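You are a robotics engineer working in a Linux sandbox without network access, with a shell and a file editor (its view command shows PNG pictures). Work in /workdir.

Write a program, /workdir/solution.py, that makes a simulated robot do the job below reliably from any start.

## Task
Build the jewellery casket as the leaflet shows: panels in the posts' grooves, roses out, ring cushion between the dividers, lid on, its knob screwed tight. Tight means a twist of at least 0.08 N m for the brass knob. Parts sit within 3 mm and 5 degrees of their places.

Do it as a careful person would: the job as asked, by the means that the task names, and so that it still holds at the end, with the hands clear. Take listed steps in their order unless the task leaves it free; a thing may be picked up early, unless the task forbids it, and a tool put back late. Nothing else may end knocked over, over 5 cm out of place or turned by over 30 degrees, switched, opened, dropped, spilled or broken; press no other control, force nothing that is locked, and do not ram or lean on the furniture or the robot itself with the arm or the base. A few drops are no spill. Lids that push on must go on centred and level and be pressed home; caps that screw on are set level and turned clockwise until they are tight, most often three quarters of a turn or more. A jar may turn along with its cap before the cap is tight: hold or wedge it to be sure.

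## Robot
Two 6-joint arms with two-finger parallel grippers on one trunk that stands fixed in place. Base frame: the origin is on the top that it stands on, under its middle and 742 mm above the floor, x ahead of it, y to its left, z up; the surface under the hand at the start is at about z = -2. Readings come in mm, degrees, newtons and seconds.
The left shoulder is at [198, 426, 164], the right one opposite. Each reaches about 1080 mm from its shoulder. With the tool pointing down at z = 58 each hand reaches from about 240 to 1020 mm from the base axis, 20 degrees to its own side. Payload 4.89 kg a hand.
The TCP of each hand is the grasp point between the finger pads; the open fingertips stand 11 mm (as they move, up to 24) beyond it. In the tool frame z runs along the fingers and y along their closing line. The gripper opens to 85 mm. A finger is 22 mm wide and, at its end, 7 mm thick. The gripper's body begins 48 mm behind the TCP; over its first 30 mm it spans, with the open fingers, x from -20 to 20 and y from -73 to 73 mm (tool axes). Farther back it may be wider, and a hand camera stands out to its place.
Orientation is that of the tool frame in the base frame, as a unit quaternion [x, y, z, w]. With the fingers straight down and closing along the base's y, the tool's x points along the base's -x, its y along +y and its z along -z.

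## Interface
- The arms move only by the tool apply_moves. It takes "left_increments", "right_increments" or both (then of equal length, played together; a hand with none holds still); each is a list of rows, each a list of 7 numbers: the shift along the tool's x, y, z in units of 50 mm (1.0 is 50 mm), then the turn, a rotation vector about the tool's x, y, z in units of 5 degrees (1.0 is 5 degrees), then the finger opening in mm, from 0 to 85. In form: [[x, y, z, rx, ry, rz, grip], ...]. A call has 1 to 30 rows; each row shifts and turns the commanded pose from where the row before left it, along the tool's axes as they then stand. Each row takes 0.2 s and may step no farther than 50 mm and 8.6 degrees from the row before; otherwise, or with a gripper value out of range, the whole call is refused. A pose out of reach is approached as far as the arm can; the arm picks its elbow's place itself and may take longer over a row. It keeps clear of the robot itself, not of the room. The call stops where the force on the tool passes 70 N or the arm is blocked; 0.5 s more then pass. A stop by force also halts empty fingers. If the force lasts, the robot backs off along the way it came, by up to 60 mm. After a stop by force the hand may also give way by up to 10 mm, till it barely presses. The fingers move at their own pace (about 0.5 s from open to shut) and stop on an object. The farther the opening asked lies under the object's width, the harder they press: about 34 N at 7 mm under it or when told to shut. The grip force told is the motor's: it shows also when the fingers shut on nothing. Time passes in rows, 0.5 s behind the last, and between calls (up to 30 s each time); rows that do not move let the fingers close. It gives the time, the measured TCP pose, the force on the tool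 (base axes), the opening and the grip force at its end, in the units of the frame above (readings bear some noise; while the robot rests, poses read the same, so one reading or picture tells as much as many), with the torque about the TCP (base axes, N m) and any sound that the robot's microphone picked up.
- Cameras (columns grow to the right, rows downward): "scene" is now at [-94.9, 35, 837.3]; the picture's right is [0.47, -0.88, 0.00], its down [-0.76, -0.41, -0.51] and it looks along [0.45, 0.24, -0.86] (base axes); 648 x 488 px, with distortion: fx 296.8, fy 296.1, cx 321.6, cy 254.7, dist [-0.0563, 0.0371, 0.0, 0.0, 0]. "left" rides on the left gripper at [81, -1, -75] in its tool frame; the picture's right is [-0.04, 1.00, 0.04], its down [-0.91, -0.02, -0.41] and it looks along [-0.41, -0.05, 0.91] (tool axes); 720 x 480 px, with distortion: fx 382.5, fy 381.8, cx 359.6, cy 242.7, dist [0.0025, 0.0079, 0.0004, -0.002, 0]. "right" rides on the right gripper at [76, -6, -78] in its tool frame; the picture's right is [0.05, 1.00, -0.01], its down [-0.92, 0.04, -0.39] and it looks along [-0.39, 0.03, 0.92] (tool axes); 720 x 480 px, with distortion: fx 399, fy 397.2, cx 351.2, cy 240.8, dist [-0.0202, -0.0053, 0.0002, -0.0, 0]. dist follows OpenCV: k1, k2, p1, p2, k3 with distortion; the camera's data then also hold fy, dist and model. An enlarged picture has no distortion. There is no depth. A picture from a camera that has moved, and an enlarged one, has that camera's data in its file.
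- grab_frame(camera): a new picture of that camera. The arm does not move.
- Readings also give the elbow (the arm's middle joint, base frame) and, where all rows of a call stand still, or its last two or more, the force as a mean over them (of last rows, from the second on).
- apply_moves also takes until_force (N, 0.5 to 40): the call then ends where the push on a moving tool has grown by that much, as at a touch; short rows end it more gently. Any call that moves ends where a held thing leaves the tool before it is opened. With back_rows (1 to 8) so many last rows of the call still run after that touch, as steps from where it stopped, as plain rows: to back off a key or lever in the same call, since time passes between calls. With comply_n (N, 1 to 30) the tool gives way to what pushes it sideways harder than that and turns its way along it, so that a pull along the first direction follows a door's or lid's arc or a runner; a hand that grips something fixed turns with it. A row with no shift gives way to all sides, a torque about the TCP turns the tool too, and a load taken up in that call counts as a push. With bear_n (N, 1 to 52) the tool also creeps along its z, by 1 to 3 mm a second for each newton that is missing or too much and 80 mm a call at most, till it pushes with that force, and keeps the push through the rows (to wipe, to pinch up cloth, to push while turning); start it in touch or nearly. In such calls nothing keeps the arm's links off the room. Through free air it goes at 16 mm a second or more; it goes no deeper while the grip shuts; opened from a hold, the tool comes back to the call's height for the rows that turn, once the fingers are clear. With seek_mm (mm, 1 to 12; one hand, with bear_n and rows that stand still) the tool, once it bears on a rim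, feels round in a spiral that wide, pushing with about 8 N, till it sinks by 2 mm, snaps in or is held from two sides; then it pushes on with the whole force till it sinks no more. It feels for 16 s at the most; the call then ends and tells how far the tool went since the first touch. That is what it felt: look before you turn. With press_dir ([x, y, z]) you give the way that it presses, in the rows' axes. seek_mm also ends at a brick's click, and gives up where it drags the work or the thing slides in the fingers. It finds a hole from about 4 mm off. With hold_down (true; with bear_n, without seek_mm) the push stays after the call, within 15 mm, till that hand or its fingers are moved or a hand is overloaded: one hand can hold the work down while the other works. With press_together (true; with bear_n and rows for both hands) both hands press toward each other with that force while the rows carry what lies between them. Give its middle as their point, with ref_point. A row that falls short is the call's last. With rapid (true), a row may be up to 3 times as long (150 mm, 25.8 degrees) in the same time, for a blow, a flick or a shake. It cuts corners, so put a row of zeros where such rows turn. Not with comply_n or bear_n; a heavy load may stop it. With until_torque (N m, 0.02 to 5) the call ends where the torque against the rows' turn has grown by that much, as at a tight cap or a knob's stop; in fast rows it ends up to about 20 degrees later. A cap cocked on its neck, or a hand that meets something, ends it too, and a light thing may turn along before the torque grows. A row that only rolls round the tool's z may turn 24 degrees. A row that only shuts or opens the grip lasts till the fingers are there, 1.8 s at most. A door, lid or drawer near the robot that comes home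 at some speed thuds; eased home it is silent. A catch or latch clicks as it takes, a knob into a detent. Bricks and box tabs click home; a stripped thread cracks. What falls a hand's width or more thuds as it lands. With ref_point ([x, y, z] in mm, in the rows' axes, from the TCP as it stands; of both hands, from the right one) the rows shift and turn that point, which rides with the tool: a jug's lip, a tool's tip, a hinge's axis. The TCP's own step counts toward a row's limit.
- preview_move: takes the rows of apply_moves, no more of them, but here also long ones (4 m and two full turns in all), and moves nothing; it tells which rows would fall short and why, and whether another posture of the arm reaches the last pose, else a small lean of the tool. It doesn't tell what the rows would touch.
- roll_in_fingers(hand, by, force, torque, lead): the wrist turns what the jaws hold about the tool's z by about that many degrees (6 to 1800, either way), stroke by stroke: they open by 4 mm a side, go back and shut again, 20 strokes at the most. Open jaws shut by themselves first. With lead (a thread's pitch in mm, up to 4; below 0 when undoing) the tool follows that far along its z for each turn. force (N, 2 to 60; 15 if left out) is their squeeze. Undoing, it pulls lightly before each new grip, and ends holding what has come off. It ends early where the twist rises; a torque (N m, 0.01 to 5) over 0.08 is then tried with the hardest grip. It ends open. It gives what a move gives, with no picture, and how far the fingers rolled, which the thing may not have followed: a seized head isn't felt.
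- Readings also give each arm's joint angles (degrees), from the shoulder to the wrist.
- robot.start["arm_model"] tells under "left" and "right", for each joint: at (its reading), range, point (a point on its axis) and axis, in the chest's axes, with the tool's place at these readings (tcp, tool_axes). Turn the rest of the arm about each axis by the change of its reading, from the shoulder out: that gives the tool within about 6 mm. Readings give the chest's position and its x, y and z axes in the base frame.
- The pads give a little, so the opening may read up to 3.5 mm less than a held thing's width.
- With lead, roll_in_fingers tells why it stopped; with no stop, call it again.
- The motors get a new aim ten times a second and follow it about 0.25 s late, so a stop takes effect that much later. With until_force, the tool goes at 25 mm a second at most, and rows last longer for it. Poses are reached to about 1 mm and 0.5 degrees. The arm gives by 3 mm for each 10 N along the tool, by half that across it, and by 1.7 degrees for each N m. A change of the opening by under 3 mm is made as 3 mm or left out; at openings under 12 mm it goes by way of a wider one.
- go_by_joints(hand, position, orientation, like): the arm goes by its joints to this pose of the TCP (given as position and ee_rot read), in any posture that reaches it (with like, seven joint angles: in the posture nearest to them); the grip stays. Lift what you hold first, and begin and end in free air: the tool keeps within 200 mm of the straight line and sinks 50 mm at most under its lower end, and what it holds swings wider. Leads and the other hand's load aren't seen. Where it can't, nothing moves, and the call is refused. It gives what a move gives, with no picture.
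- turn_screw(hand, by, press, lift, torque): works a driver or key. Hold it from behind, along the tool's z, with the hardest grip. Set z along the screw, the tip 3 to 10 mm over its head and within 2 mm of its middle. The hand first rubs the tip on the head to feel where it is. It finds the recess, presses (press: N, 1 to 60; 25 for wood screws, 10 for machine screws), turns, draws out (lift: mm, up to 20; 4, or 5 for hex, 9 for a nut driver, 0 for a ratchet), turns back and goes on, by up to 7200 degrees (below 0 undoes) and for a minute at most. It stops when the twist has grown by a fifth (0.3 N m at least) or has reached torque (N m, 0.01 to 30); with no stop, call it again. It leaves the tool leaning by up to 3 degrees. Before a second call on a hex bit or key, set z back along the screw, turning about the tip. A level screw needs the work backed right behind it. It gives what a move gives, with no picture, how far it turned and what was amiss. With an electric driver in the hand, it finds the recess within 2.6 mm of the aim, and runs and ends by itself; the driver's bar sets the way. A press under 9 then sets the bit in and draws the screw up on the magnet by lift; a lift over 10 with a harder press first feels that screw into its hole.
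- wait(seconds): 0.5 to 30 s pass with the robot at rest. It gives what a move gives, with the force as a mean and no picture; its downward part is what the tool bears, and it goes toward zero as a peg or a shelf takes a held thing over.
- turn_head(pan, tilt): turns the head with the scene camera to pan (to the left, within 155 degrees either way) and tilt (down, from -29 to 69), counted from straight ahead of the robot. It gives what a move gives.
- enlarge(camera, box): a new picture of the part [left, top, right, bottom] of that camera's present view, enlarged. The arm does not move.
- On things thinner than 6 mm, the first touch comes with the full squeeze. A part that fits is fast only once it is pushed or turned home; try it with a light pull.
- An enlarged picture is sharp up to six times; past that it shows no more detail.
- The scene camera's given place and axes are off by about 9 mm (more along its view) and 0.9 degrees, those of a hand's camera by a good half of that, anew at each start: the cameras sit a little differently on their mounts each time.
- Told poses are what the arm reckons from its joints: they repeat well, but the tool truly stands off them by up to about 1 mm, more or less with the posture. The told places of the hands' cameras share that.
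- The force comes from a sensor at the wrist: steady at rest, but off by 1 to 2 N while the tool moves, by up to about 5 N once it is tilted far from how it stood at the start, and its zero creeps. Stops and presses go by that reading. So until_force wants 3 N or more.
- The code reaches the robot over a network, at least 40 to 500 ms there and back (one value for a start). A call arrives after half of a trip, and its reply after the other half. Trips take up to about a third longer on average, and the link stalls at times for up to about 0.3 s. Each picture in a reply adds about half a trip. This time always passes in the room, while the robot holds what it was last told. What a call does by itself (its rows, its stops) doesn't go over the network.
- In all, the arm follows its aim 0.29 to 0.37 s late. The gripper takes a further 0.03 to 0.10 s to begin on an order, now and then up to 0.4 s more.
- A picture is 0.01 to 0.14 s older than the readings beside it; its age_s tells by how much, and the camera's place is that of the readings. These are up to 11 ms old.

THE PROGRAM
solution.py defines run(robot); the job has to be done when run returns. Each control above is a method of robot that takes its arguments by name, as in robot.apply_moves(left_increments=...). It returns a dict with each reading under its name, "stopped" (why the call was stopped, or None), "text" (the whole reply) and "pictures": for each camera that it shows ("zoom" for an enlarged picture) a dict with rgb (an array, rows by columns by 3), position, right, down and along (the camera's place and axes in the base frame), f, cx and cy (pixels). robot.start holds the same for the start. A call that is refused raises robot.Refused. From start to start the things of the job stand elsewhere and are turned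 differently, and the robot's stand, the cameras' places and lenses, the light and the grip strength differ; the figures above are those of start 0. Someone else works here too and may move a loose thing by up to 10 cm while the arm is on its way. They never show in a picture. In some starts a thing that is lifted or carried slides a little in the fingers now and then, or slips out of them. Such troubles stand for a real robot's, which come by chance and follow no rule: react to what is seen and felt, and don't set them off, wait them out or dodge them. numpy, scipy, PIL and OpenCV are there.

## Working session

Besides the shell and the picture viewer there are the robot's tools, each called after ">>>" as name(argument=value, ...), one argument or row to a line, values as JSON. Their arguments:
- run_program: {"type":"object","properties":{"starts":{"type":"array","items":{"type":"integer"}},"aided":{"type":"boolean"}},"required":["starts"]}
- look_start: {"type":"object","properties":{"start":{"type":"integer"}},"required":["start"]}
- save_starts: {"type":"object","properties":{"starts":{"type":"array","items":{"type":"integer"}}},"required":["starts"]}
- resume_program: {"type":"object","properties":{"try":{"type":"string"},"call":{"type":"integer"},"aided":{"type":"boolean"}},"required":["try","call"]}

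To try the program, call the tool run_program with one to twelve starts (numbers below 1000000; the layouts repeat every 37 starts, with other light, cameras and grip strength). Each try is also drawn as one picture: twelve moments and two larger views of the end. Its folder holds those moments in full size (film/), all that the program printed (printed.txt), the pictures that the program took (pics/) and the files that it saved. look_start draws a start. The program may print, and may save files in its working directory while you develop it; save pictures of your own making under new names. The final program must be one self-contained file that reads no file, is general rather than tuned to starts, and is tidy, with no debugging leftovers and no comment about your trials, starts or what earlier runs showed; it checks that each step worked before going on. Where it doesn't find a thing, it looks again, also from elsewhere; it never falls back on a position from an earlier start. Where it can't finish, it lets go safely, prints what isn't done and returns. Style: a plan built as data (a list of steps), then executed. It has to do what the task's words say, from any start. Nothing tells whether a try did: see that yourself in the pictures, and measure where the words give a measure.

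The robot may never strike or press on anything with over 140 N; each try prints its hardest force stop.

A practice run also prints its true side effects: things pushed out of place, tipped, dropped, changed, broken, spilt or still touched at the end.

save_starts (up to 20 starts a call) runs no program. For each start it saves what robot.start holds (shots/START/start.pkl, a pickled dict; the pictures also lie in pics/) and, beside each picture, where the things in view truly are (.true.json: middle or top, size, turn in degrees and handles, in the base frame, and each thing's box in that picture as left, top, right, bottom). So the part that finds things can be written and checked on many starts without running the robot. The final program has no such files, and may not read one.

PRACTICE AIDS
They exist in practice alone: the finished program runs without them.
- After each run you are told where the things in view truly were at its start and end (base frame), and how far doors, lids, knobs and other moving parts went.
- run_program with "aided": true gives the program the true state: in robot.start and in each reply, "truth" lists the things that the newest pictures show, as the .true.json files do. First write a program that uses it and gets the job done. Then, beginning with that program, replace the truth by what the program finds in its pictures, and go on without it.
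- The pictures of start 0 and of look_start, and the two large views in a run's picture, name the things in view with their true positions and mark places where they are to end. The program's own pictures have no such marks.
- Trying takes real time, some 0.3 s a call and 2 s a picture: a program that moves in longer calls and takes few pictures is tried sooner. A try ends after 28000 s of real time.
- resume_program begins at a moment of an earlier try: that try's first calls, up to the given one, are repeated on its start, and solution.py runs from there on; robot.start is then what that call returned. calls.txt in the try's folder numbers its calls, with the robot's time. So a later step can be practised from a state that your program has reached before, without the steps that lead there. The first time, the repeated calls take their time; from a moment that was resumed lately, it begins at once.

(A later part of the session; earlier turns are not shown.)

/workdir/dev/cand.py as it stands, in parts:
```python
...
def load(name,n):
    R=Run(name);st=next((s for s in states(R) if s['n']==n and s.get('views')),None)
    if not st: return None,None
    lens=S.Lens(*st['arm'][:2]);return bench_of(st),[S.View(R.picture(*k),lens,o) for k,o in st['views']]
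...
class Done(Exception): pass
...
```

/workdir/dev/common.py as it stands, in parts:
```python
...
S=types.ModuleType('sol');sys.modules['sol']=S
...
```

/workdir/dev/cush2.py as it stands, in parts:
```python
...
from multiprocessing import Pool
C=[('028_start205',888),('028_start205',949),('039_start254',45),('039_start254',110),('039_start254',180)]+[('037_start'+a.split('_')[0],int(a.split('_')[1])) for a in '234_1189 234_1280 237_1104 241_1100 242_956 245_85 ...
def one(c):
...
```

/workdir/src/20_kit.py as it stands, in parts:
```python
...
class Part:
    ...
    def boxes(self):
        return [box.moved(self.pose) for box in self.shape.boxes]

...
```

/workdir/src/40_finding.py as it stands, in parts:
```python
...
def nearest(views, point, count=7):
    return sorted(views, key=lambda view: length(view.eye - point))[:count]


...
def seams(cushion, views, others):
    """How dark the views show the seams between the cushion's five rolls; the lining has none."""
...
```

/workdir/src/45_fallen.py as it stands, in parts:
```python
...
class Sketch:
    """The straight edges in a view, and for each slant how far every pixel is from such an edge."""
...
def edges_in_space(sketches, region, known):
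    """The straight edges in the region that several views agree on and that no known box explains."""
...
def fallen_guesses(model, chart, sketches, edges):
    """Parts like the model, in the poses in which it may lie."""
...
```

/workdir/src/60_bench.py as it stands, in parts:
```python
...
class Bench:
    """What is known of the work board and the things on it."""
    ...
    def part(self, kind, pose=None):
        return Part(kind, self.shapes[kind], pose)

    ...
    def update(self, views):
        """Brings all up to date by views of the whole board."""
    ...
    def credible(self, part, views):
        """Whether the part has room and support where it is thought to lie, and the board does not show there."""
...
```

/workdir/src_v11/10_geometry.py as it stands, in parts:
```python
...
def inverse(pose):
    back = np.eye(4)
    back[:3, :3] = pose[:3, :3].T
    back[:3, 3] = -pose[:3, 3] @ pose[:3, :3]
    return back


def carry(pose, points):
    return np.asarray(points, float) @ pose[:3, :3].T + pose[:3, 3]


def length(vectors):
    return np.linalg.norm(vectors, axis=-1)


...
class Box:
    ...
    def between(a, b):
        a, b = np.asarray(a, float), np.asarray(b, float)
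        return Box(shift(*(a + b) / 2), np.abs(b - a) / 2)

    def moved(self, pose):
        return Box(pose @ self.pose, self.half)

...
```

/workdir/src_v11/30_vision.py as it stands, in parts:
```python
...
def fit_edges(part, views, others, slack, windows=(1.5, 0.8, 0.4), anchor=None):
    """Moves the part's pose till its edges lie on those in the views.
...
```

View /workdir/view/a.png

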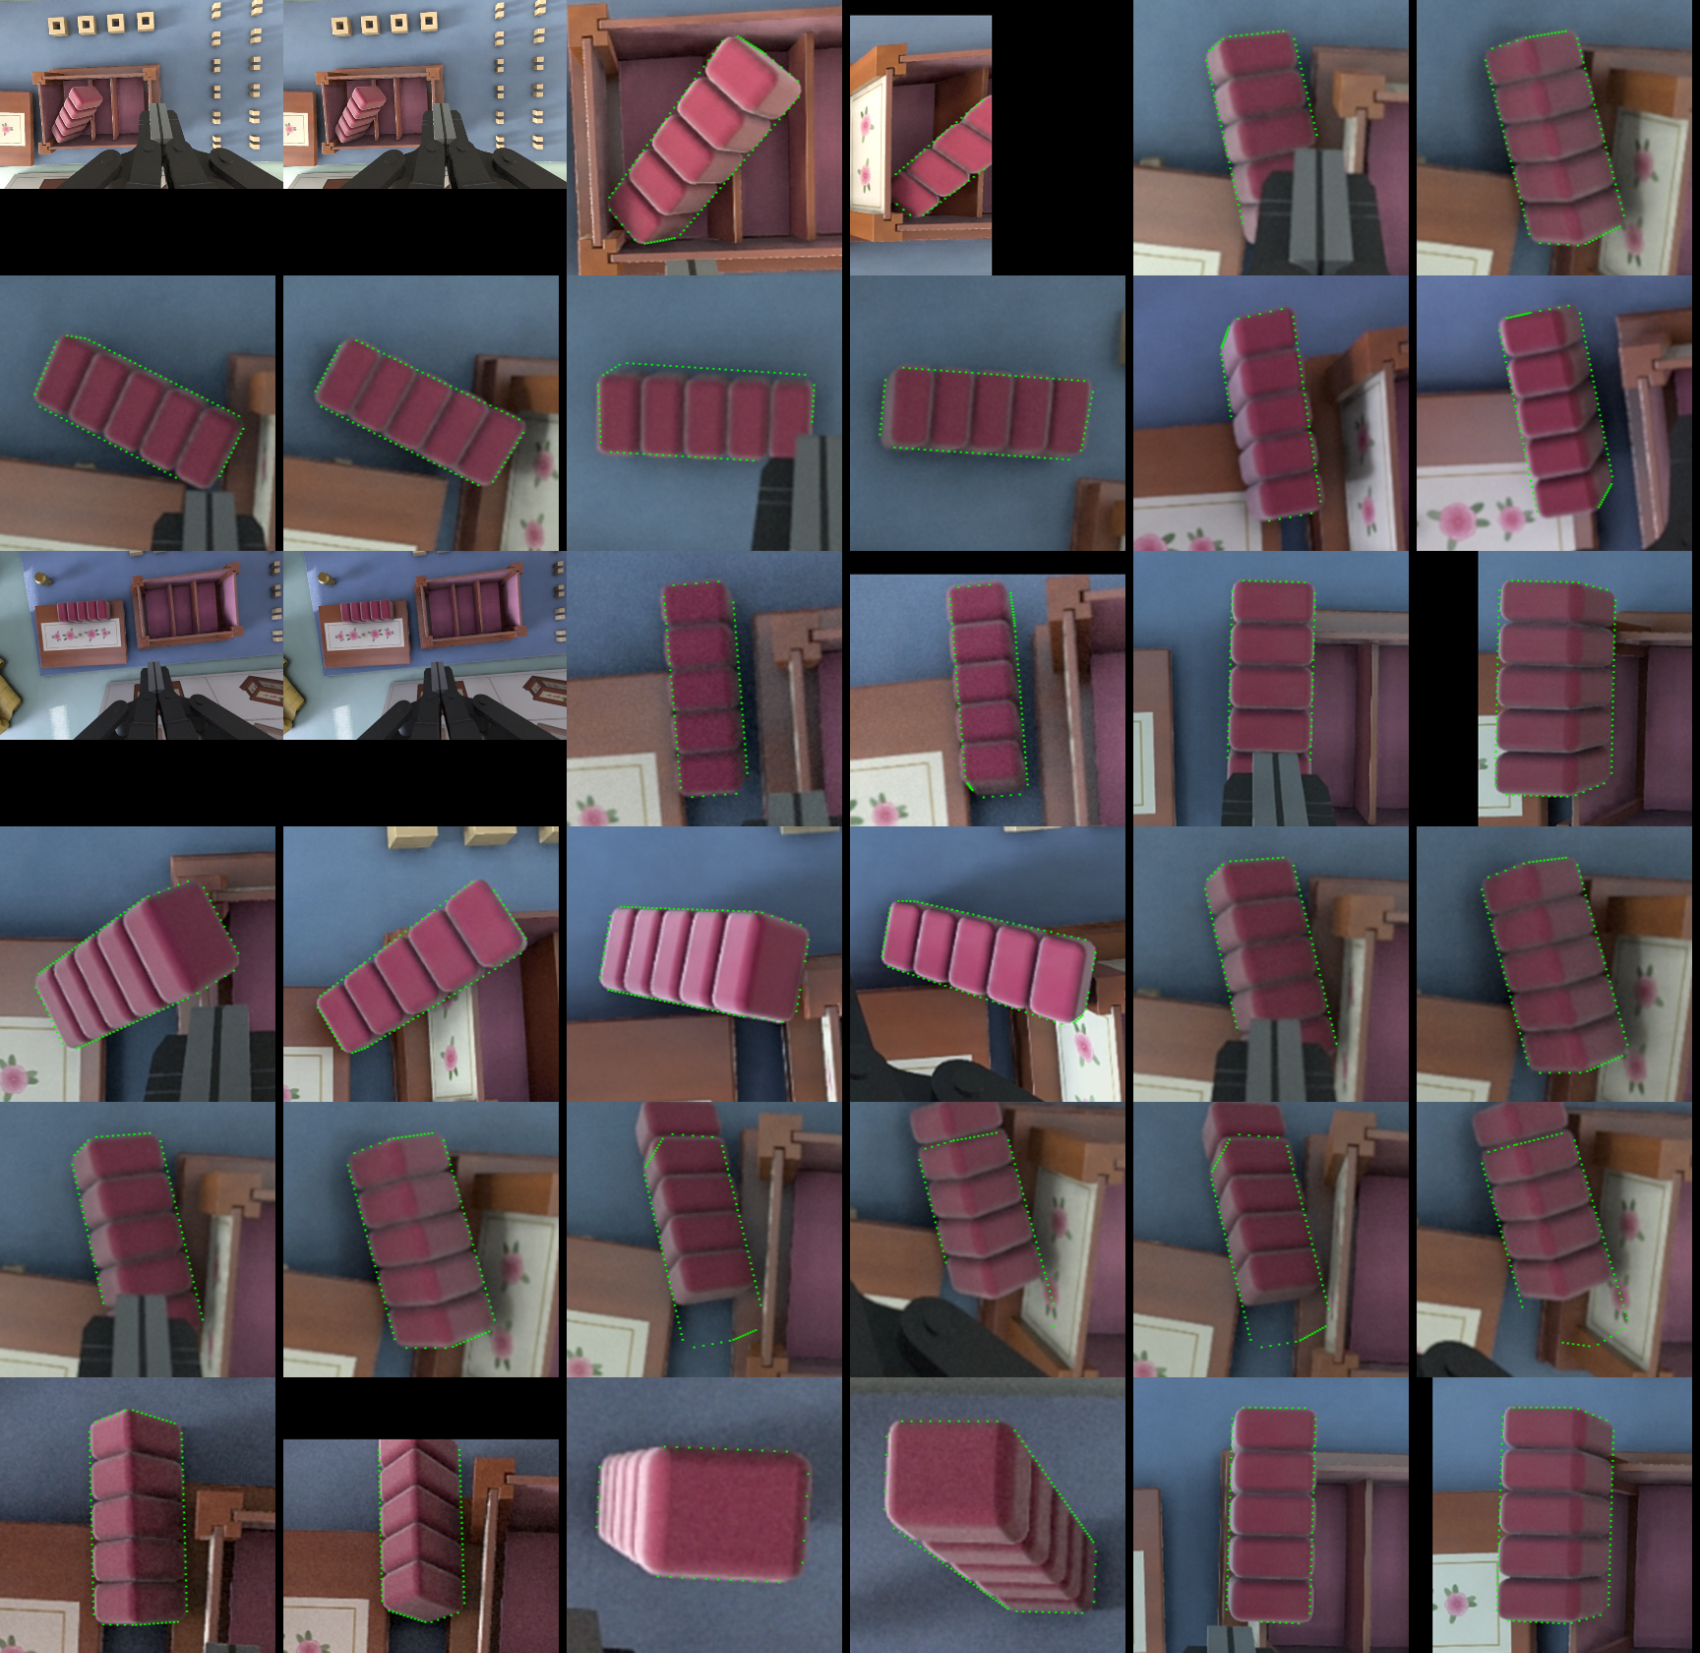

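```bash
cd /workdir/dev && cat > t9.py <<'EOF'
from cand import *
from multiprocessing import Pool
def ff(self,chart,views):
    sketches=[S.Sketch(v) for v in views]
    region=S.Box.between((0,0,-S.BOARD_THICKNESS),(*chart.cells,100)).moved(chart.pose)
    edges=S.edges_in_space(sketches,region,self.boxes()+self.surroundings[2:])
    raise Done((edges,S.fallen_guesses(self.part('cushion'),chart,sketches,edges)))
S.Bench.find_fallen=ff
def one(c):
    name,n,at=c;B,views=load(name,n);B.loose=[p for p in B.loose if p.kind!='cushion'];out=[str(c)]
    try: B.update(views)
    except Done as e: edges,gs=e.args[0]
    inv=S.inverse(B.plinth.pose);out.append(str([p.kind for p in B.loose])+' %d guesses'%len(gs))
    for e in edges:
        if S.length((S.carry(inv,e.mean(0))-at)[:2])<60: out.append('  edge %s %s'%tuple(S.carry(inv,e).round()))
    for i,g in enumerate(gs):
        if S.length((S.carry(inv,g.middle)-at)[:2])<25:
            near=S.nearest(views,g.middle);f=S.fit_edges(g,near,B.boxes(),S.ANY_WAY,(3,1.5,.7));h=g.at(f.pose)
            out.append('  %d %s cred %d seams %.2f -> %.2f %s tilt %.0f cred %d seams %.2f'%(i,S.carry(inv,g.middle).round(),B.credible(g,views),S.seams(g,near,B.boxes()),f.score,S.carry(inv,h.middle).round(),h.tilt,B.credible(h,views),S.seams(h,near,B.boxes())))
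    return '\n'.join(out)
cv2.setNumThreads(1)
with Pool(2) as P:
    for s in P.imap(one,[('028_start205',888,(30,4,60)),('037_start234',1280,(215,-15,40)),('037_start254',1764,(116,-25,29)),('037_start234',1345,(215,-15,40))]): print(s)
EOF
OMP_NUM_THREADS=1 OPENBLAS_NUM_THREADS=1 python t9.py
```

```text
('028_start205', 888, (30, 4, 60))
['lid', 'knob'] 339 guesses
  edge [66. 51. 64.] [-46.  52.  92.]
  edge [ 69. -47.  64.] [-26. -45.  74.]
  edge [ 80. -43.  62.] [80. 40. 60.]
  edge [-19. -51.  62.] [ 64. -51.  72.]
  edge [-27.  20.  86.] [-26. -43.  86.]
  edge [-30.  21.  82.] [-29. -29.  82.]
  edge [55. 48. 72.] [ 3. 48. 78.]
  edge [80. 25. 74.] [ 81. -34.  74.]
  edge [ 1.  2. 68.] [ 1. 47. 68.]
  edge [ 1. 46. 68.] [ 2. 10. 68.]
  edge [ 2. 29. 68.] [ 1.  2. 68.]
  edge [35. 33. 86.] [29. 30. 44.]
  edge [11. 45. 40.] [12. 15. 40.]
  edge [24.  6. 80.] [ 7.  6. 56.]
  edge [14. 15. 50.] [15. 46. 50.]
  edge [31. 32. 44.] [41. 33. 80.]
  edge [12. 46. 46.] [16. 45. 24.]
  edge [27.  5. 80.] [ 40. -10.  70.]
  edge [26.  6. 82.] [ 39. -10.  74.]
  edge [61. 17. 62.] [47. 34. 72.]
  edge [ 25. -45.  78.] [ 30. -46.  44.]
  edge [10.  9. 58.] [25.  9. 82.]
  edge [16. 22. 64.] [26. 23. 94.]
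  edge [ 78. -43.  -8.] [78. -0. -8.]
  edge [26. 10. 84.] [41. -8. 74.]
  edge [10.  6. 60.] [25.  6. 82.]
  edge [15. -7. 88.] [ 29. -23.  80.]
  edge [ 2. -5. 68.] [14. -4. 88.]
  edge [29.  6. 82.] [41. -9. 72.]
  edge [50. 33. 68.] [62. 18. 60.]
  edge [ 62. -51.  72.] [ 33. -51.  72.]
  edge [16. -8. 86.] [ 28. -22.  76.]
  edge [-15. -45.  44.] [  9. -45.  52.]
  edge [62. 16. 58.] [47. 29. 70.]
  edge [49. 29. 56.] [32. 29. 24.]
  edge [ 1. 28. 68.] [ 1. 12. 68.]
  edge [14. -4. 92.] [ 31. -21.  80.]
  edge [36. 22. 78.] [53.  5. 66.]
  edge [49.  5. 72.] [36. 20. 80.]
  edge [-0. -6. 62.] [14. -6. 86.]
  edge [11. 44. 40.] [11. 23. 40.]
  edge [49. 46. 46.] [39. 45. 26.]
  edge [38. -7. 78.] [26.  8. 86.]
  edge [-27. -17.  86.] [-27.   1.  86.]
  edge [72. -8. 84.] [72. 27. 88.]
  edge [22. 21. 52.] [33. 21. 70.]
  edge [ 26. -45.  26.] [ 61. -45.  26.]
  edge [ 17. -44.  70.] [ 24. -43.  98.]
  edge [12. -7. 90.] [-4. -7. 66.]
  edge [ 8. 11. 84.] [ 15.  10. 100.]
  edge [59. 42. 56.] [51. 42. 18.]
  edge [74. 33. 86.] [ 63.  46. 100.]
  edge [37. 30. 62.] [30. 32. 40.]
  edge [37. 17. 74.] [50.  1. 68.]
  edge [41. 15. 64.] [24. 15. 38.]
  edge [  9. -36.  66.] [ 17. -36.  86.]
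  edge [  8. -44.  70.] [ 25. -44.  90.]
  edge [21. 21. 54.] [37. 22. 74.]
  edge [43. 45. 38.] [58. 45. 60.]
  edge [ 81. -40.  68.] [ 58. -40. 100.]
  edge [23. 22. 86.] [16. 21. 64.]
  edge [ 3. 16. 74.] [ 4. 34. 74.]
  edge [  5. -16.  96.] [-10. -16.  72.]
  edge [-12. -20.  68.] [  3. -37.  60.]
  edge [ 30. -26.  78.] [17. -9. 86.]
  edge [55. 24. 62.] [63. 15. 56.]
  edge [ 33. -22.  80.] [ 41. -13.  72.]
  edge [19. 23. 72.] [27. 21. 96.]
  edge [ -6. -20.  64.] [  4. -21.  92.]
  edge [  5. -20.  94.] [ 18. -36.  82.]
  edge [42. -9. 70.] [50.  0. 66.]
  edge [29. 32. 40.] [20. 22. 46.]
  edge [80. 41. 74.] [80. 25. 74.]
  edge [ 71. -22.  74.] [71. -7. 72.]
  edge [-10. -14.  68.] [-4. -8. 60.]
  edge [72. -3. 86.] [72. 13. 86.]
  edge [62. 34. -8.] [63.  6. -4.]
  edge [-4. -7. 64.] [-11. -16.  70.]
  edge [33. 34. 56.] [37. 35. 80.]
  edge [ 73. -20.  70.] [ 74. -36.  70.]
  edge [ 3. 23. 70.] [ 3. 42. 70.]
  edge [ 17. -32.  92.] [  5. -17. 100.]
  edge [ -9. -14.  70.] [-1. -3. 62.]
  edge [ 6.  5. 58.] [-2. -7. 62.]
  edge [ -5. -23.  48.] [-12. -31.  54.]
  48 [29.  3. 58.] cred 0 seams 0.32 -> 0.71 [30.  4. 59.] tilt 68 cred 0 seams 0.38
  49 [18. -9. 65.] cred 0 seams 0.29 -> 0.59 [20. -8. 66.] tilt 68 cred 0 seams 0.39
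  50 [40. 16. 50.] cred 0 seams 0.20 -> 0.55 [41. 17. 52.] tilt 68 cred 0 seams 0.39
  72 [32.  5. 58.] cred 0 seams 0.37 -> 0.71 [30.  4. 59.] tilt 112 cred 0 seams 0.38
  73 [43. 17. 51.] cred 0 seams 0.28 -> 0.55 [41. 17. 52.] tilt 112 cred 0 seams 0.39
  74 [21. -8. 65.] cred 0 seams 0.37 -> 0.59 [20. -8. 66.] tilt 112 cred 0 seams 0.39
  84 [30.  4. 62.] cred 1 seams 0.37 -> 0.72 [30.  4. 59.] tilt 111 cred 0 seams 0.38
  85 [40. 17. 54.] cred 0 seams 0.28 -> 0.54 [41. 17. 52.] tilt 111 cred 0 seams 0.31
  86 [19. -8. 69.] cred 1 seams 0.35 -> 0.59 [20. -8. 66.] tilt 112 cred 0 seams 0.39
  90 [32.  0. 54.] cred 0 seams 0.31 -> 0.51 [30.  2. 56.] tilt 31 cred 0 seams 0.39
  91 [43. 13. 47.] cred 0 seams 0.20 -> 0.45 [42. 15. 50.] tilt 32 cred 0 seams 0.36
  92 [ 22. -12.  62.] cred 0 seams 0.32 -> 0.44 [ 21. -10.  62.] tilt 33 cred 0 seams 0.33
  163 [34. 28. 12.] cred 0 seams 0.00 -> 0.31 [33. 28. 13.] tilt 144 cred 0 seams 0.00
  213 [31.  3. 57.] cred 0 seams 0.43 -> 0.48 [30.  2. 56.] tilt 29 cred 0 seams 0.40
  214 [42. 16. 51.] cred 0 seams 0.38 -> 0.51 [41. 17. 52.] tilt 24 cred 0 seams 0.32
  215 [ 21. -10.  64.] cred 0 seams 0.41 -> 0.43 [ 21. -10.  63.] tilt 32 cred 1 seams 0.34
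  246 [43. -1. 10.] cred 0 seams 0.11 -> 0.34 [42.  1. 14.] tilt 172 cred 0 seams 0.17
  247 [43. 17.  9.] cred 0 seams 0.30 -> 0.35 [44. 21. 13.] tilt 173 cred 0 seams 0.23
  300 [41. 16. 50.] cred 0 seams 0.27 -> 0.55 [41. 17. 52.] tilt 112 cred 0 seams 0.38
  302 [30.  4. 57.] cred 0 seams 0.33 -> 0.71 [30.  4. 59.] tilt 112 cred 0 seams 0.38
  303 [ 31. -16.  94.] cred 1 seams 0.16 -> 0.46 [ 29. -14.  93.] tilt 112 cred 0 seams 0.17
  304 [ 41. -16. 109.] cred 0 seams 0.11 -> 0.40 [ 46. -14. 116.] tilt 114 cred 0 seams 0.23
  305 [ 21. -16.  80.] cred 1 seams 0.15 -> 0.42 [ 20. -14.  79.] tilt 113 cred 0 seams 0.14
  324 [30.  3. 52.] cred 0 seams 0.34 -> 0.71 [30.  4. 59.] tilt 112 cred 0 seams 0.39
  325 [ 19. -10.  58.] cred 0 seams 0.29 -> 0.57 [19. -9. 66.] tilt 112 cred 1 seams 0.37
  326 [40. 16. 46.] cred 0 seams 0.33 -> 0.54 [41. 17. 52.] tilt 111 cred 0 seams 0.31
('037_start234', 1280, (215, -15, 40))
['lid', 'knob'] 408 guesses
  edge [135.   8.  28.] [221.   4.  28.]
  edge [202.   1.  42.] [134.   4.  44.]
  edge [207. -38.  30.] [139. -35.  30.]
  edge [189.   1.  46.] [140.   3.  42.]
  edge [189. -35.  38.] [131. -32.  34.]
  edge [188. -37.  28.] [135. -35.  30.]
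  edge [152. -35.  28.] [186. -37.  28.]
  edge [259. -38.  -1.] [135. -34.   6.]
  edge [224. -33.  42.] [226.  -2.  42.]
  edge [223.  -2.  46.] [221. -33.  46.]
  edge [167. -31.  46.] [201. -32.  46.]
  edge [205. -29.  44.] [209.  -1.  40.]
  edge [151. -30.  46.] [181. -31.  48.]
  edge [207.  -0.  48.] [206. -29.  48.]
  edge [207. -32.  46.] [209.  -1.  44.]
  edge [171. -29.  44.] [173.  -1.  44.]
  edge [208.  -4.  40.] [205. -32.  44.]
  edge [147.   3.  42.] [182.  -3.   6.]
  edge [169.  -4.  50.] [170. -32.  48.]
  edge [173.  -2.  52.] [173. -29.  50.]
  edge [188. -28.  48.] [189.  -2.  48.]
  edge [170. -28.  48.] [171.  -0.  48.]
  edge [182.   6.  30.] [206.   5.  30.]
  edge [190. -26.  44.] [189.   0.  46.]
  edge [208.  -5.  52.] [207. -31.  52.]
  edge [206.  -1.  54.] [207. -28.  52.]
  edge [189.  -4.  54.] [190. -29.  50.]
  edge [188. -29.  42.] [186.  -3.  48.]
  edge [191.  -1.  50.] [187. -26.  56.]
  edge [226.  -3.  46.] [225. -29.  46.]
  edge [190.   9.   0.] [187. -25.   2.]
  edge [175.   3.  68.] [174. -24.  68.]
  edge [211. -29.  16.] [209. -31.  42.]
  edge [186. -35.  52.] [192. -33.  30.]
  edge [167. -32.  28.] [162. -34.  54.]
  edge [197. -39.  30.] [193. -40.  54.]
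  5 [200. -19.  29.] cred 0 seams 0.17 -> 0.42 [197. -18.  30.] tilt 164 cred 0 seams 0.20
  7 [195. -18.  31.] cred 0 seams 0.22 -> 0.41 [195. -18.  33.] tilt 163 cred 0 seams 0.26
  11 [198. -14.  30.] cred 0 seams 0.23 -> 0.48 [198. -14.  34.] tilt 15 cred 0 seams 0.25
  16 [195. -18.  37.] cred 1 seams 0.25 -> 0.39 [195. -19.  35.] tilt 13 cred 0 seams 0.25
  21 [191. -17.  23.] cred 0 seams 0.12 -> 0.46 [188. -17.  27.] tilt 12 cred 0 seams 0.13
  22 [208. -18.  18.] cred 0 seams 0.12 -> 0.37 [210. -18.  22.] tilt 17 cred 0 seams 0.08
  24 [193. -17.  19.] cred 0 seams 0.11 -> 0.43 [196. -18.  27.] tilt 10 cred 0 seams 0.07
  25 [210. -18.  14.] cred 0 seams 0.12 -> 0.35 [213. -18.  21.] tilt 17 cred 0 seams 0.09
  28 [193. -13.  36.] cred 1 seams 0.27 -> 0.52 [195. -14.  33.] tilt 168 cred 0 seams 0.30
  31 [194. -14.  27.] cred 0 seams 0.09 -> 0.42 [193. -15.  25.] tilt 167 cred 0 seams 0.14
  34 [195. -19.  24.] cred 0 seams 0.35 -> 0.41 [196. -18.  26.] tilt 172 cred 0 seams 0.23
  41 [192. -14.  14.] cred 0 seams 0.08 -> 0.47 [192. -18.  25.] tilt 167 cred 0 seams 0.10
  44 [195. -17.  33.] cred 0 seams 0.22 -> 0.43 [195. -18.  33.] tilt 163 cred 0 seams 0.24
  46 [196. -14.  40.] cred 1 seams 0.29 -> 0.47 [196. -13.  39.] tilt 6 cred 1 seams 0.22
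  52 [202. -17.  33.] cred 0 seams 0.28 -> 0.44 [198. -17.  32.] tilt 160 cred 0 seams 0.24
  54 [191. -15.  27.] cred 0 seams 0.14 -> 0.50 [192. -17.  25.] tilt 168 cred 0 seams 0.13
  55 [209. -16.  24.] cred 0 seams 0.08 -> 0.36 [211. -17.  27.] tilt 170 cred 0 seams 0.10
  62 [198. -19.  34.] cred 0 seams 0.24 -> 0.47 [198. -17.  31.] tilt 159 cred 0 seams 0.23
  63 [211. -19.  19.] cred 0 seams 0.07 -> 0.41 [212. -18.  22.] tilt 17 cred 0 seams 0.09
  64 [228. -20.  14.] cred 0 seams 0.11 -> 0.49 [229. -20.  15.] tilt 9 cred 0 seams 0.07
  65 [194. -19.  24.] cred 0 seams 0.07 -> 0.49 [193. -17.  25.] tilt 13 cred 0 seams 0.11
  67 [197. -13.  19.] cred 0 seams 0.38 -> 0.46 [195. -11.  16.] tilt 176 cred 0 seams 0.17
  71 [194. -18.  30.] cred 0 seams 0.11 -> 0.38 [194. -19.  33.] tilt 81 cred 0 seams 0.11
  95 [198. -16.  32.] cred 0 seams 0.28 -> 0.38 [199. -15.  38.] tilt 89 cred 0 seams 0.20
  97 [198. -19.  15.] cred 0 seams 0.18 -> 0.41 [194. -18.  21.] tilt 169 cred 0 seams 0.12
  99 [205. -19.  17.] cred 0 seams 0.10 -> 0.37 [204. -18.  23.] tilt 15 cred 0 seams 0.08
  100 [221. -19.  10.] cred 0 seams 0.12 -> 0.48 [222. -20.  16.] tilt 12 cred 0 seams 0.10
  102 [197. -18.  32.] cred 0 seams 0.28 -> 0.42 [198. -19.  36.] tilt 167 cred 0 seams 0.22
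  103 [215. -19.  33.] cred 0 seams 0.19 -> 0.39 [216. -19.  34.] tilt 164 cred 0 seams 0.18
  109 [202. -19.  18.] cred 0 seams 0.15 -> 0.58 [195. -18.  20.] tilt 163 cred 0 seams 0.22
  113 [193. -17.  27.] cred 0 seams 0.20 -> 0.54 [181. -15.  32.] tilt 174 cred 0 seams 0.41
  126 [197. -19.  16.] cred 0 seams 0.25 -> 0.53 [195. -18.  19.] tilt 161 cred 0 seams 0.15
  127 [215. -20.  16.] cred 0 seams 0.13 -> 0.54 [213. -19.  16.] tilt 168 cred 0 seams 0.09
  129 [192. -14.  21.] cred 0 seams 0.08 -> 0.34 [191.  -9.  28.] tilt 106 cred 0 seams 0.10
  130 [209. -13.  15.] cred 0 seams 0.10 -> 0.30 [210. -13.  22.] tilt 105 cred 0 seams 0.09
  140 [195. -14.  15.] cred 0 seams 0.39 -> 0.38 [190. -14.  18.] tilt 39 cred 0 seams 0.33
  141 [226. -21.  21.] cred 0 seams 0.09 -> 0.46 [231. -20.  16.] tilt 12 cred 0 seams 0.06
  143 [209. -20.  27.] cred 0 seams 0.10 -> 0.38 [212. -18.  22.] tilt 17 cred 0 seams 0.09
  155 [194. -18.  15.] cred 0 seams 0.25 -> 0.31 [186. -16.  23.] tilt 26 cred 0 seams 0.35
  163 [196. -14.  36.] cred 0 seams 0.11 -> 0.35 [196. -15.  39.] tilt 153 cred 0 seams 0.09
  171 [195. -11.  15.] cred 0 seams 0.12 -> 0.45 [195. -11.  16.] tilt 3 cred 0 seams 0.17
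  172 [212. -12.  12.] cred 0 seams 0.08 -> 0.42 [210. -12.  12.] tilt 12 cred 0 seams 0.17
  207 [208. -17.  20.] cred 0 seams 0.08 -> 0.40 [211. -19.  27.] tilt 14 cred 0 seams 0.09
  208 [224. -17.  13.] cred 0 seams 0.10 -> 0.46 [222. -19.  23.] tilt 11 cred 0 seams 0.10
  209 [191. -18.  27.] cred 0 seams 0.09 -> 0.44 [192. -18.  27.] tilt 16 cred 0 seams 0.11
('037_start254', 1764, (116, -25, 29))
['lid', 'knob'] 366 guesses
  edge [111. -75.  22.] [139. -69.  36.]
  edge [113. -74.  24.] [154. -66.  42.]
  edge [135. -53.  36.] [109. -58.  24.]
  edge [107. -55.  26.] [133. -50.  38.]
  edge [127.  27.   2.] [97. 20. 42.]
  edge [125. -17.  44.] [140. -67.  34.]
  edge [124. -18.  44.] [ 98. -24.  32.]
  edge [ 97. -20.  34.] [123. -15.  44.]
  edge [129. -36.  42.] [105. -40.  28.]
  edge [102. -20.  38.] [123. -15.  44.]
  edge [93. -5. 42.] [ 94. -37.  42.]
  edge [107. -56.  32.] [130. -52.  42.]
  edge [110. -55.  34.] [136. -51.  42.]
  edge [103. -38.  30.] [127. -33.  42.]
  edge [123.   2.   6.] [122.  29.   8.]
  edge [123. -19.  44.] [105. -22.  34.]
  edge [134. -53.  38.] [114. -57.  30.]
  edge [118.  -1.  48.] [94. -6. 38.]
  edge [ 97. -23.  28.] [123. -18.  42.]
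  edge [122.  35.  10.] [123.   2.   6.]
  edge [113. -54.  32.] [134. -50.  38.]
  edge [92. -2. 42.] [116.   2.  52.]
  edge [101. -39.  36.] [127. -34.  46.]
  edge [97. -1. 44.] [117.   3.  52.]
  edge [101.  -1.  40.] [120.   3.  50.]
  edge [119.  -2.  50.] [101.  -4.  40.]
  edge [93. -6. 42.] [ 93. -27.  42.]
  edge [125. -18.  44.] [109. -21.  38.]
  edge [113. -36.  34.] [127. -33.  42.]
  edge [115.  -2.  52.] [98. -5. 44.]
  edge [133. -34.  46.] [102. -41.  32.]
  edge [139. -69.  36.] [123. -73.  26.]
  edge [ 92. -44.  88.] [ 91. -15.  84.]
  edge [111. -18.  44.] [132. -12.  40.]
  edge [114.  17.  52.] [96. 14. 46.]
  edge [101. -21.  44.] [116. -19.  52.]
  edge [103.  -3.  38.] [118.  -0.  46.]
  edge [128. -54.  42.] [113. -58.  34.]
  edge [115.  18.  50.] [87. 12. 48.]
  edge [118. -20.  48.] [101. -24.  40.]
  edge [ 80. -26.  96.] [ 48. -42.  54.]
  edge [93. -5. 34.] [117.   0.  44.]
  edge [74.  4. 22.] [ 74. -36.  22.]
  edge [127.  25.  44.] [118.  24.  18.]
  edge [85. 12.  2.] [ 93. -13. -10.]
  edge [121.  20.  46.] [100.  14.  48.]
  edge [119.  25.  28.] [92. 16. 38.]
  edge [150. -58.  22.] [142. -29.  28.]
  edge [ 81. -33.  98.] [ 81. -13.  98.]
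  edge [ 97. -69.  20.] [ 96. -37.  24.]
  edge [ 93. -44.  86.] [ 93. -26.  86.]
  edge [140. -67.  36.] [145. -48.  24.]
  57 [116. -23.  23.] cred 0 seams 0.29 -> 0.69 [116. -24.  28.] tilt 153 cred 1 seams 0.26
  58 [111.  -5.  26.] cred 0 seams 0.26 -> 0.59 [110.  -6.  31.] tilt 150 cred 1 seams 0.23
  59 [121. -40.  19.] cred 0 seams 0.17 -> 0.41 [122. -42.  25.] tilt 153 cred 1 seams 0.18
  75 [115. -24.  24.] cred 0 seams 0.26 -> 0.67 [116. -24.  28.] tilt 152 cred 1 seams 0.26
  76 [109.  -7.  27.] cred 0 seams 0.25 -> 0.59 [110.  -6.  31.] tilt 149 cred 1 seams 0.23
  77 [121. -42.  21.] cred 1 seams 0.18 -> 0.39 [121. -42.  24.] tilt 150 cred 1 seams 0.19
  80 [97. -9. 20.] cred 0 seams 0.09 -> 0.30 [97. -7. 20.] tilt 125 cred 0 seams 0.12
  180 [116. -25.  22.] cred 1 seams 0.23 -> 0.48 [116. -25.  26.] tilt 110 cred 0 seams 0.27
  181 [120. -43.  18.] cred 0 seams 0.15 -> 0.32 [121. -43.  22.] tilt 111 cred 1 seams 0.17
  182 [112.  -7.  26.] cred 1 seams 0.21 -> 0.45 [111.  -7.  31.] tilt 107 cred 1 seams 0.19
  225 [126. -22.  -4.] cred 0 seams 0.04 -> 0.39 [125. -22.  -1.] tilt 108 cred 0 seams 0.03
  226 [131. -16. -22.] cred 0 seams 0.04 -> 0.28 [132. -14. -27.] tilt 108 cred 0 seams 0.05
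  227 [122. -27.  13.] cred 0 seams 0.03 -> 0.38 [122. -26.   9.] tilt 106 cred 0 seams 0.03
  231 [114. -25.  21.] cred 0 seams 0.17 -> 0.52 [116. -25.  27.] tilt 12 cred 1 seams 0.27
  232 [120. -42.  16.] cred 0 seams 0.12 -> 0.33 [121. -42.  23.] tilt 14 cred 1 seams 0.16
  233 [109.  -7.  26.] cred 1 seams 0.21 -> 0.46 [111.  -8.  29.] tilt 11 cred 1 seams 0.22
  353 [112.  -4.  34.] cred 1 seams 0.19 -> 0.54 [111.  -5.  34.] tilt 59 cred 1 seams 0.19
  363 [126. -30.  -6.] cred 0 seams 0.03 -> 0.38 [124. -30.  -3.] tilt 106 cred 0 seams 0.03
  364 [121. -32.  12.] cred 0 seams 0.04 -> 0.36 [122. -31.   6.] tilt 106 cred 0 seams 0.05
  365 [130. -27. -23.] cred 0 seams 0.04 -> 0.28 [129. -28. -20.] tilt 105 cred 0 seams 0.03
('037_start234', 1345, (215, -15, 40))
['lid', 'knob'] 462 guesses
  edge [118. -33.  38.] [287. -41.  17.]
  edge [107. -34.  20.] [221. -39.  28.]
  edge [137. -30.  44.] [186. -32.  44.]
  edge [202. -37.  30.] [154. -35.  34.]
  edge [189.   1.  46.] [127.   4.  38.]
  edge [196. -36.  34.] [143. -34.  36.]
  edge [198. -34.  38.] [126. -32.  40.]
  edge [222.  -2.  48.] [221. -32.  46.]
  edge [172.   1.  44.] [171. -28.  44.]
  edge [206. -32.  46.] [207.  -1.  46.]
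  edge [189. -30.  44.] [189.  -1.  46.]
  edge [170. -30.  48.] [171.  -1.  48.]
  edge [187.  -4.  50.] [188. -32.  48.]
  edge [156.  -2.  50.] [155. -27.  50.]
  edge [204. -28.  50.] [205.  -3.  50.]
  edge [224. -31.  42.] [225.  -7.  42.]
  edge [222.   2.  48.] [221. -30.  48.]
  edge [168. -27.  46.] [169.   0.  46.]
  edge [225.   0.  42.] [225. -27.  42.]
  edge [203. -37.   0.] [125. -34.   6.]
  edge [173.  -3.  50.] [172. -28.  52.]
  edge [187. -26.  50.] [187.  -1.  46.]
  edge [190. -28.  52.] [191.  -4.  52.]
  edge [209.  -1.  50.] [207. -27.  52.]
  edge [191.   1.  50.] [190. -26.  52.]
  edge [208.  -4.  52.] [207. -30.  52.]
  edge [173.   1.  50.] [172. -25.  52.]
  edge [224. -31.  46.] [222.  -9.  52.]
  edge [224. -30.  48.] [225.   1.  42.]
  edge [171. -33.  40.] [194. -33.  40.]
  edge [190.  -8.  44.] [189. -30.  44.]
  edge [159.  -5.  72.] [158. -31.  72.]
  edge [186.  -2.  48.] [185. -30.  46.]
  edge [272. -40.  -6.] [217. -37.  -4.]
  edge [190. -36.  -8.] [152. -35.  -4.]
  edge [206. -31.  46.] [205. -32.  28.]
  2 [198. -18.  31.] cred 0 seams 0.30 -> 0.49 [197. -18.  32.] tilt 164 cred 0 seams 0.23
  4 [200. -15.  31.] cred 0 seams 0.29 -> 0.53 [197. -15.  32.] tilt 177 cred 0 seams 0.31
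  14 [198. -16.  29.] cred 0 seams 0.26 -> 0.54 [197. -15.  32.] tilt 178 cred 0 seams 0.30
  29 [195. -14.  33.] cred 0 seams 0.38 -> 0.48 [195. -14.  33.] tilt 169 cred 0 seams 0.38
  38 [201. -15.  33.] cred 0 seams 0.24 -> 0.52 [198. -14.  33.] tilt 170 cred 0 seams 0.21
  43 [198. -12.  34.] cred 0 seams 0.20 -> 0.50 [198. -14.  33.] tilt 169 cred 0 seams 0.29
  47 [197. -13.  30.] cred 0 seams 0.22 -> 0.53 [198. -14.  33.] tilt 10 cred 0 seams 0.22
  52 [206. -20.  20.] cred 0 seams 0.18 -> 0.43 [210. -20.  22.] tilt 174 cred 0 seams 0.13
  55 [194. -17.  22.] cred 0 seams 0.43 -> 0.52 [197. -16.  31.] tilt 179 cred 0 seams 0.29
  58 [193. -18.  30.] cred 0 seams 0.39 -> 0.51 [195. -16.  31.] tilt 179 cred 0 seams 0.36
  66 [192. -15.  23.] cred 0 seams 0.10 -> 0.51 [191. -14.  23.] tilt 164 cred 0 seams 0.09
  67 [209. -16.  18.] cred 0 seams 0.10 -> 0.44 [211. -18.  28.] tilt 158 cred 0 seams 0.07
  70 [193. -20.  13.] cred 0 seams 0.11 -> 0.45 [195. -19.  22.] tilt 176 cred 0 seams 0.16
  77 [197. -16.  21.] cred 0 seams 0.12 -> 0.44 [194. -14.  24.] tilt 161 cred 0 seams 0.13
  88 [207. -19.  16.] cred 0 seams 0.11 -> 0.47 [211. -19.  26.] tilt 7 cred 0 seams 0.20
  94 [193. -13.  20.] cred 0 seams 0.10 -> 0.48 [194. -14.  22.] tilt 16 cred 0 seams 0.10
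  97 [193. -15.  33.] cred 0 seams 0.32 -> 0.51 [195. -16.  31.] tilt 179 cred 0 seams 0.36
  99 [211. -19.  19.] cred 0 seams 0.09 -> 0.43 [213. -18.  21.] tilt 18 cred 0 seams 0.09
  100 [228. -20.  14.] cred 0 seams 0.13 -> 0.41 [225. -19.  19.] tilt 22 cred 0 seams 0.10
  101 [193. -18.  24.] cred 0 seams 0.11 -> 0.34 [194. -17.  23.] tilt 18 cred 0 seams 0.09
  121 [190. -16.  33.] cred 0 seams 0.35 -> 0.53 [195. -17.  32.] tilt 164 cred 0 seams 0.37
  123 [211. -20.  26.] cred 0 seams 0.10 -> 0.39 [210. -18.  22.] tilt 17 cred 0 seams 0.10
  124 [228. -21.  21.] cred 0 seams 0.09 -> 0.49 [227. -20.  17.] tilt 12 cred 0 seams 0.06
  125 [194. -19.  31.] cred 0 seams 0.10 -> 0.39 [193. -18.  29.] tilt 23 cred 0 seams 0.09
  129 [192. -19.  19.] cred 0 seams 0.11 -> 0.47 [196. -18.  29.] tilt 11 cred 0 seams 0.19
  130 [210. -19.  14.] cred 0 seams 0.12 -> 0.44 [213. -18.  26.] tilt 20 cred 0 seams 0.07
  147 [208. -19.  21.] cred 0 seams 0.12 -> 0.35 [210. -18.  22.] tilt 18 cred 0 seams 0.11
  148 [225. -19.  16.] cred 0 seams 0.14 -> 0.43 [224. -19.  20.] tilt 22 cred 0 seams 0.10
  149 [191. -18.  26.] cred 0 seams 0.12 -> 0.41 [191. -17.  25.] tilt 14 cred 0 seams 0.11
  153 [190. -16.  18.] cred 0 seams 0.14 -> 0.29 [193. -15.  26.] tilt 85 cred 0 seams 0.07
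  154 [207. -17.  11.] cred 0 seams 0.14 -> 0.29 [206. -15.  21.] tilt 86 cred 0 seams 0.06
  157 [191. -16.  50.] cred 0 seams 0.13 -> 0.34 [198. -18.  41.] tilt 159 cred 0 seams 0.22
  169 [191. -18.  45.] cred 0 seams 0.27 -> 0.37 [191. -16.  40.] tilt 81 cred 0 seams 0.21
  171 [209. -19.  23.] cred 0 seams 0.09 -> 0.35 [210. -17.  22.] tilt 18 cred 0 seams 0.10
  172 [226. -20.  18.] cred 0 seams 0.08 -> 0.45 [224. -19.  21.] tilt 20 cred 0 seams 0.08
  173 [192. -19.  28.] cred 0 seams 0.13 -> 0.39 [193. -18.  29.] tilt 22 cred 0 seams 0.15
  193 [198. -16.  34.] cred 0 seams 0.27 -> 0.54 [198. -14.  32.] tilt 11 cred 0 seams 0.30
  208 [202. -22.  14.] cred 0 seams 0.15 -> 0.41 [202. -19.  22.] tilt 176 cred 0 seams 0.16
  213 [229. -20.   9.] cred 0 seams 0.08 -> 0.47 [230. -21.  16.] tilt 13 cred 0 seams 0.08
  214 [211. -19.  10.] cred 0 seams 0.08 -> 0.38 [212. -19.  19.] tilt 13 cred 0 seams 0.10
  218 [198. -13.  33.] cred 0 seams 0.28 -> 0.53 [198. -14.  33.] tilt 10 cred 0 seams 0.22
  231 [209. -17.   0.] cred 0 seams 0.00 -> 0.44 [207. -16.   6.] tilt 88 cred 0 seams 0.00
  232 [210. -17. -17.] cred 0 seams 0.09 -> 0.34 [206. -17. -14.] tilt 90 cred 0 seams 0.09
  233 [208. -17.  18.] cred 0 seams 0.00 -> 0.43 [209. -18.  13.] tilt 94 cred 0 seams 0.02
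  237 [199. -19.   6.] cred 0 seams 0.28 -> 0.34 [200. -19.  19.] tilt 9 cred 0 seams 0.08
  238 [216. -20.   4.] cred 0 seams 0.00 -> 0.51 [213. -19.   3.] tilt 6 cred 0 seams 0.00
```

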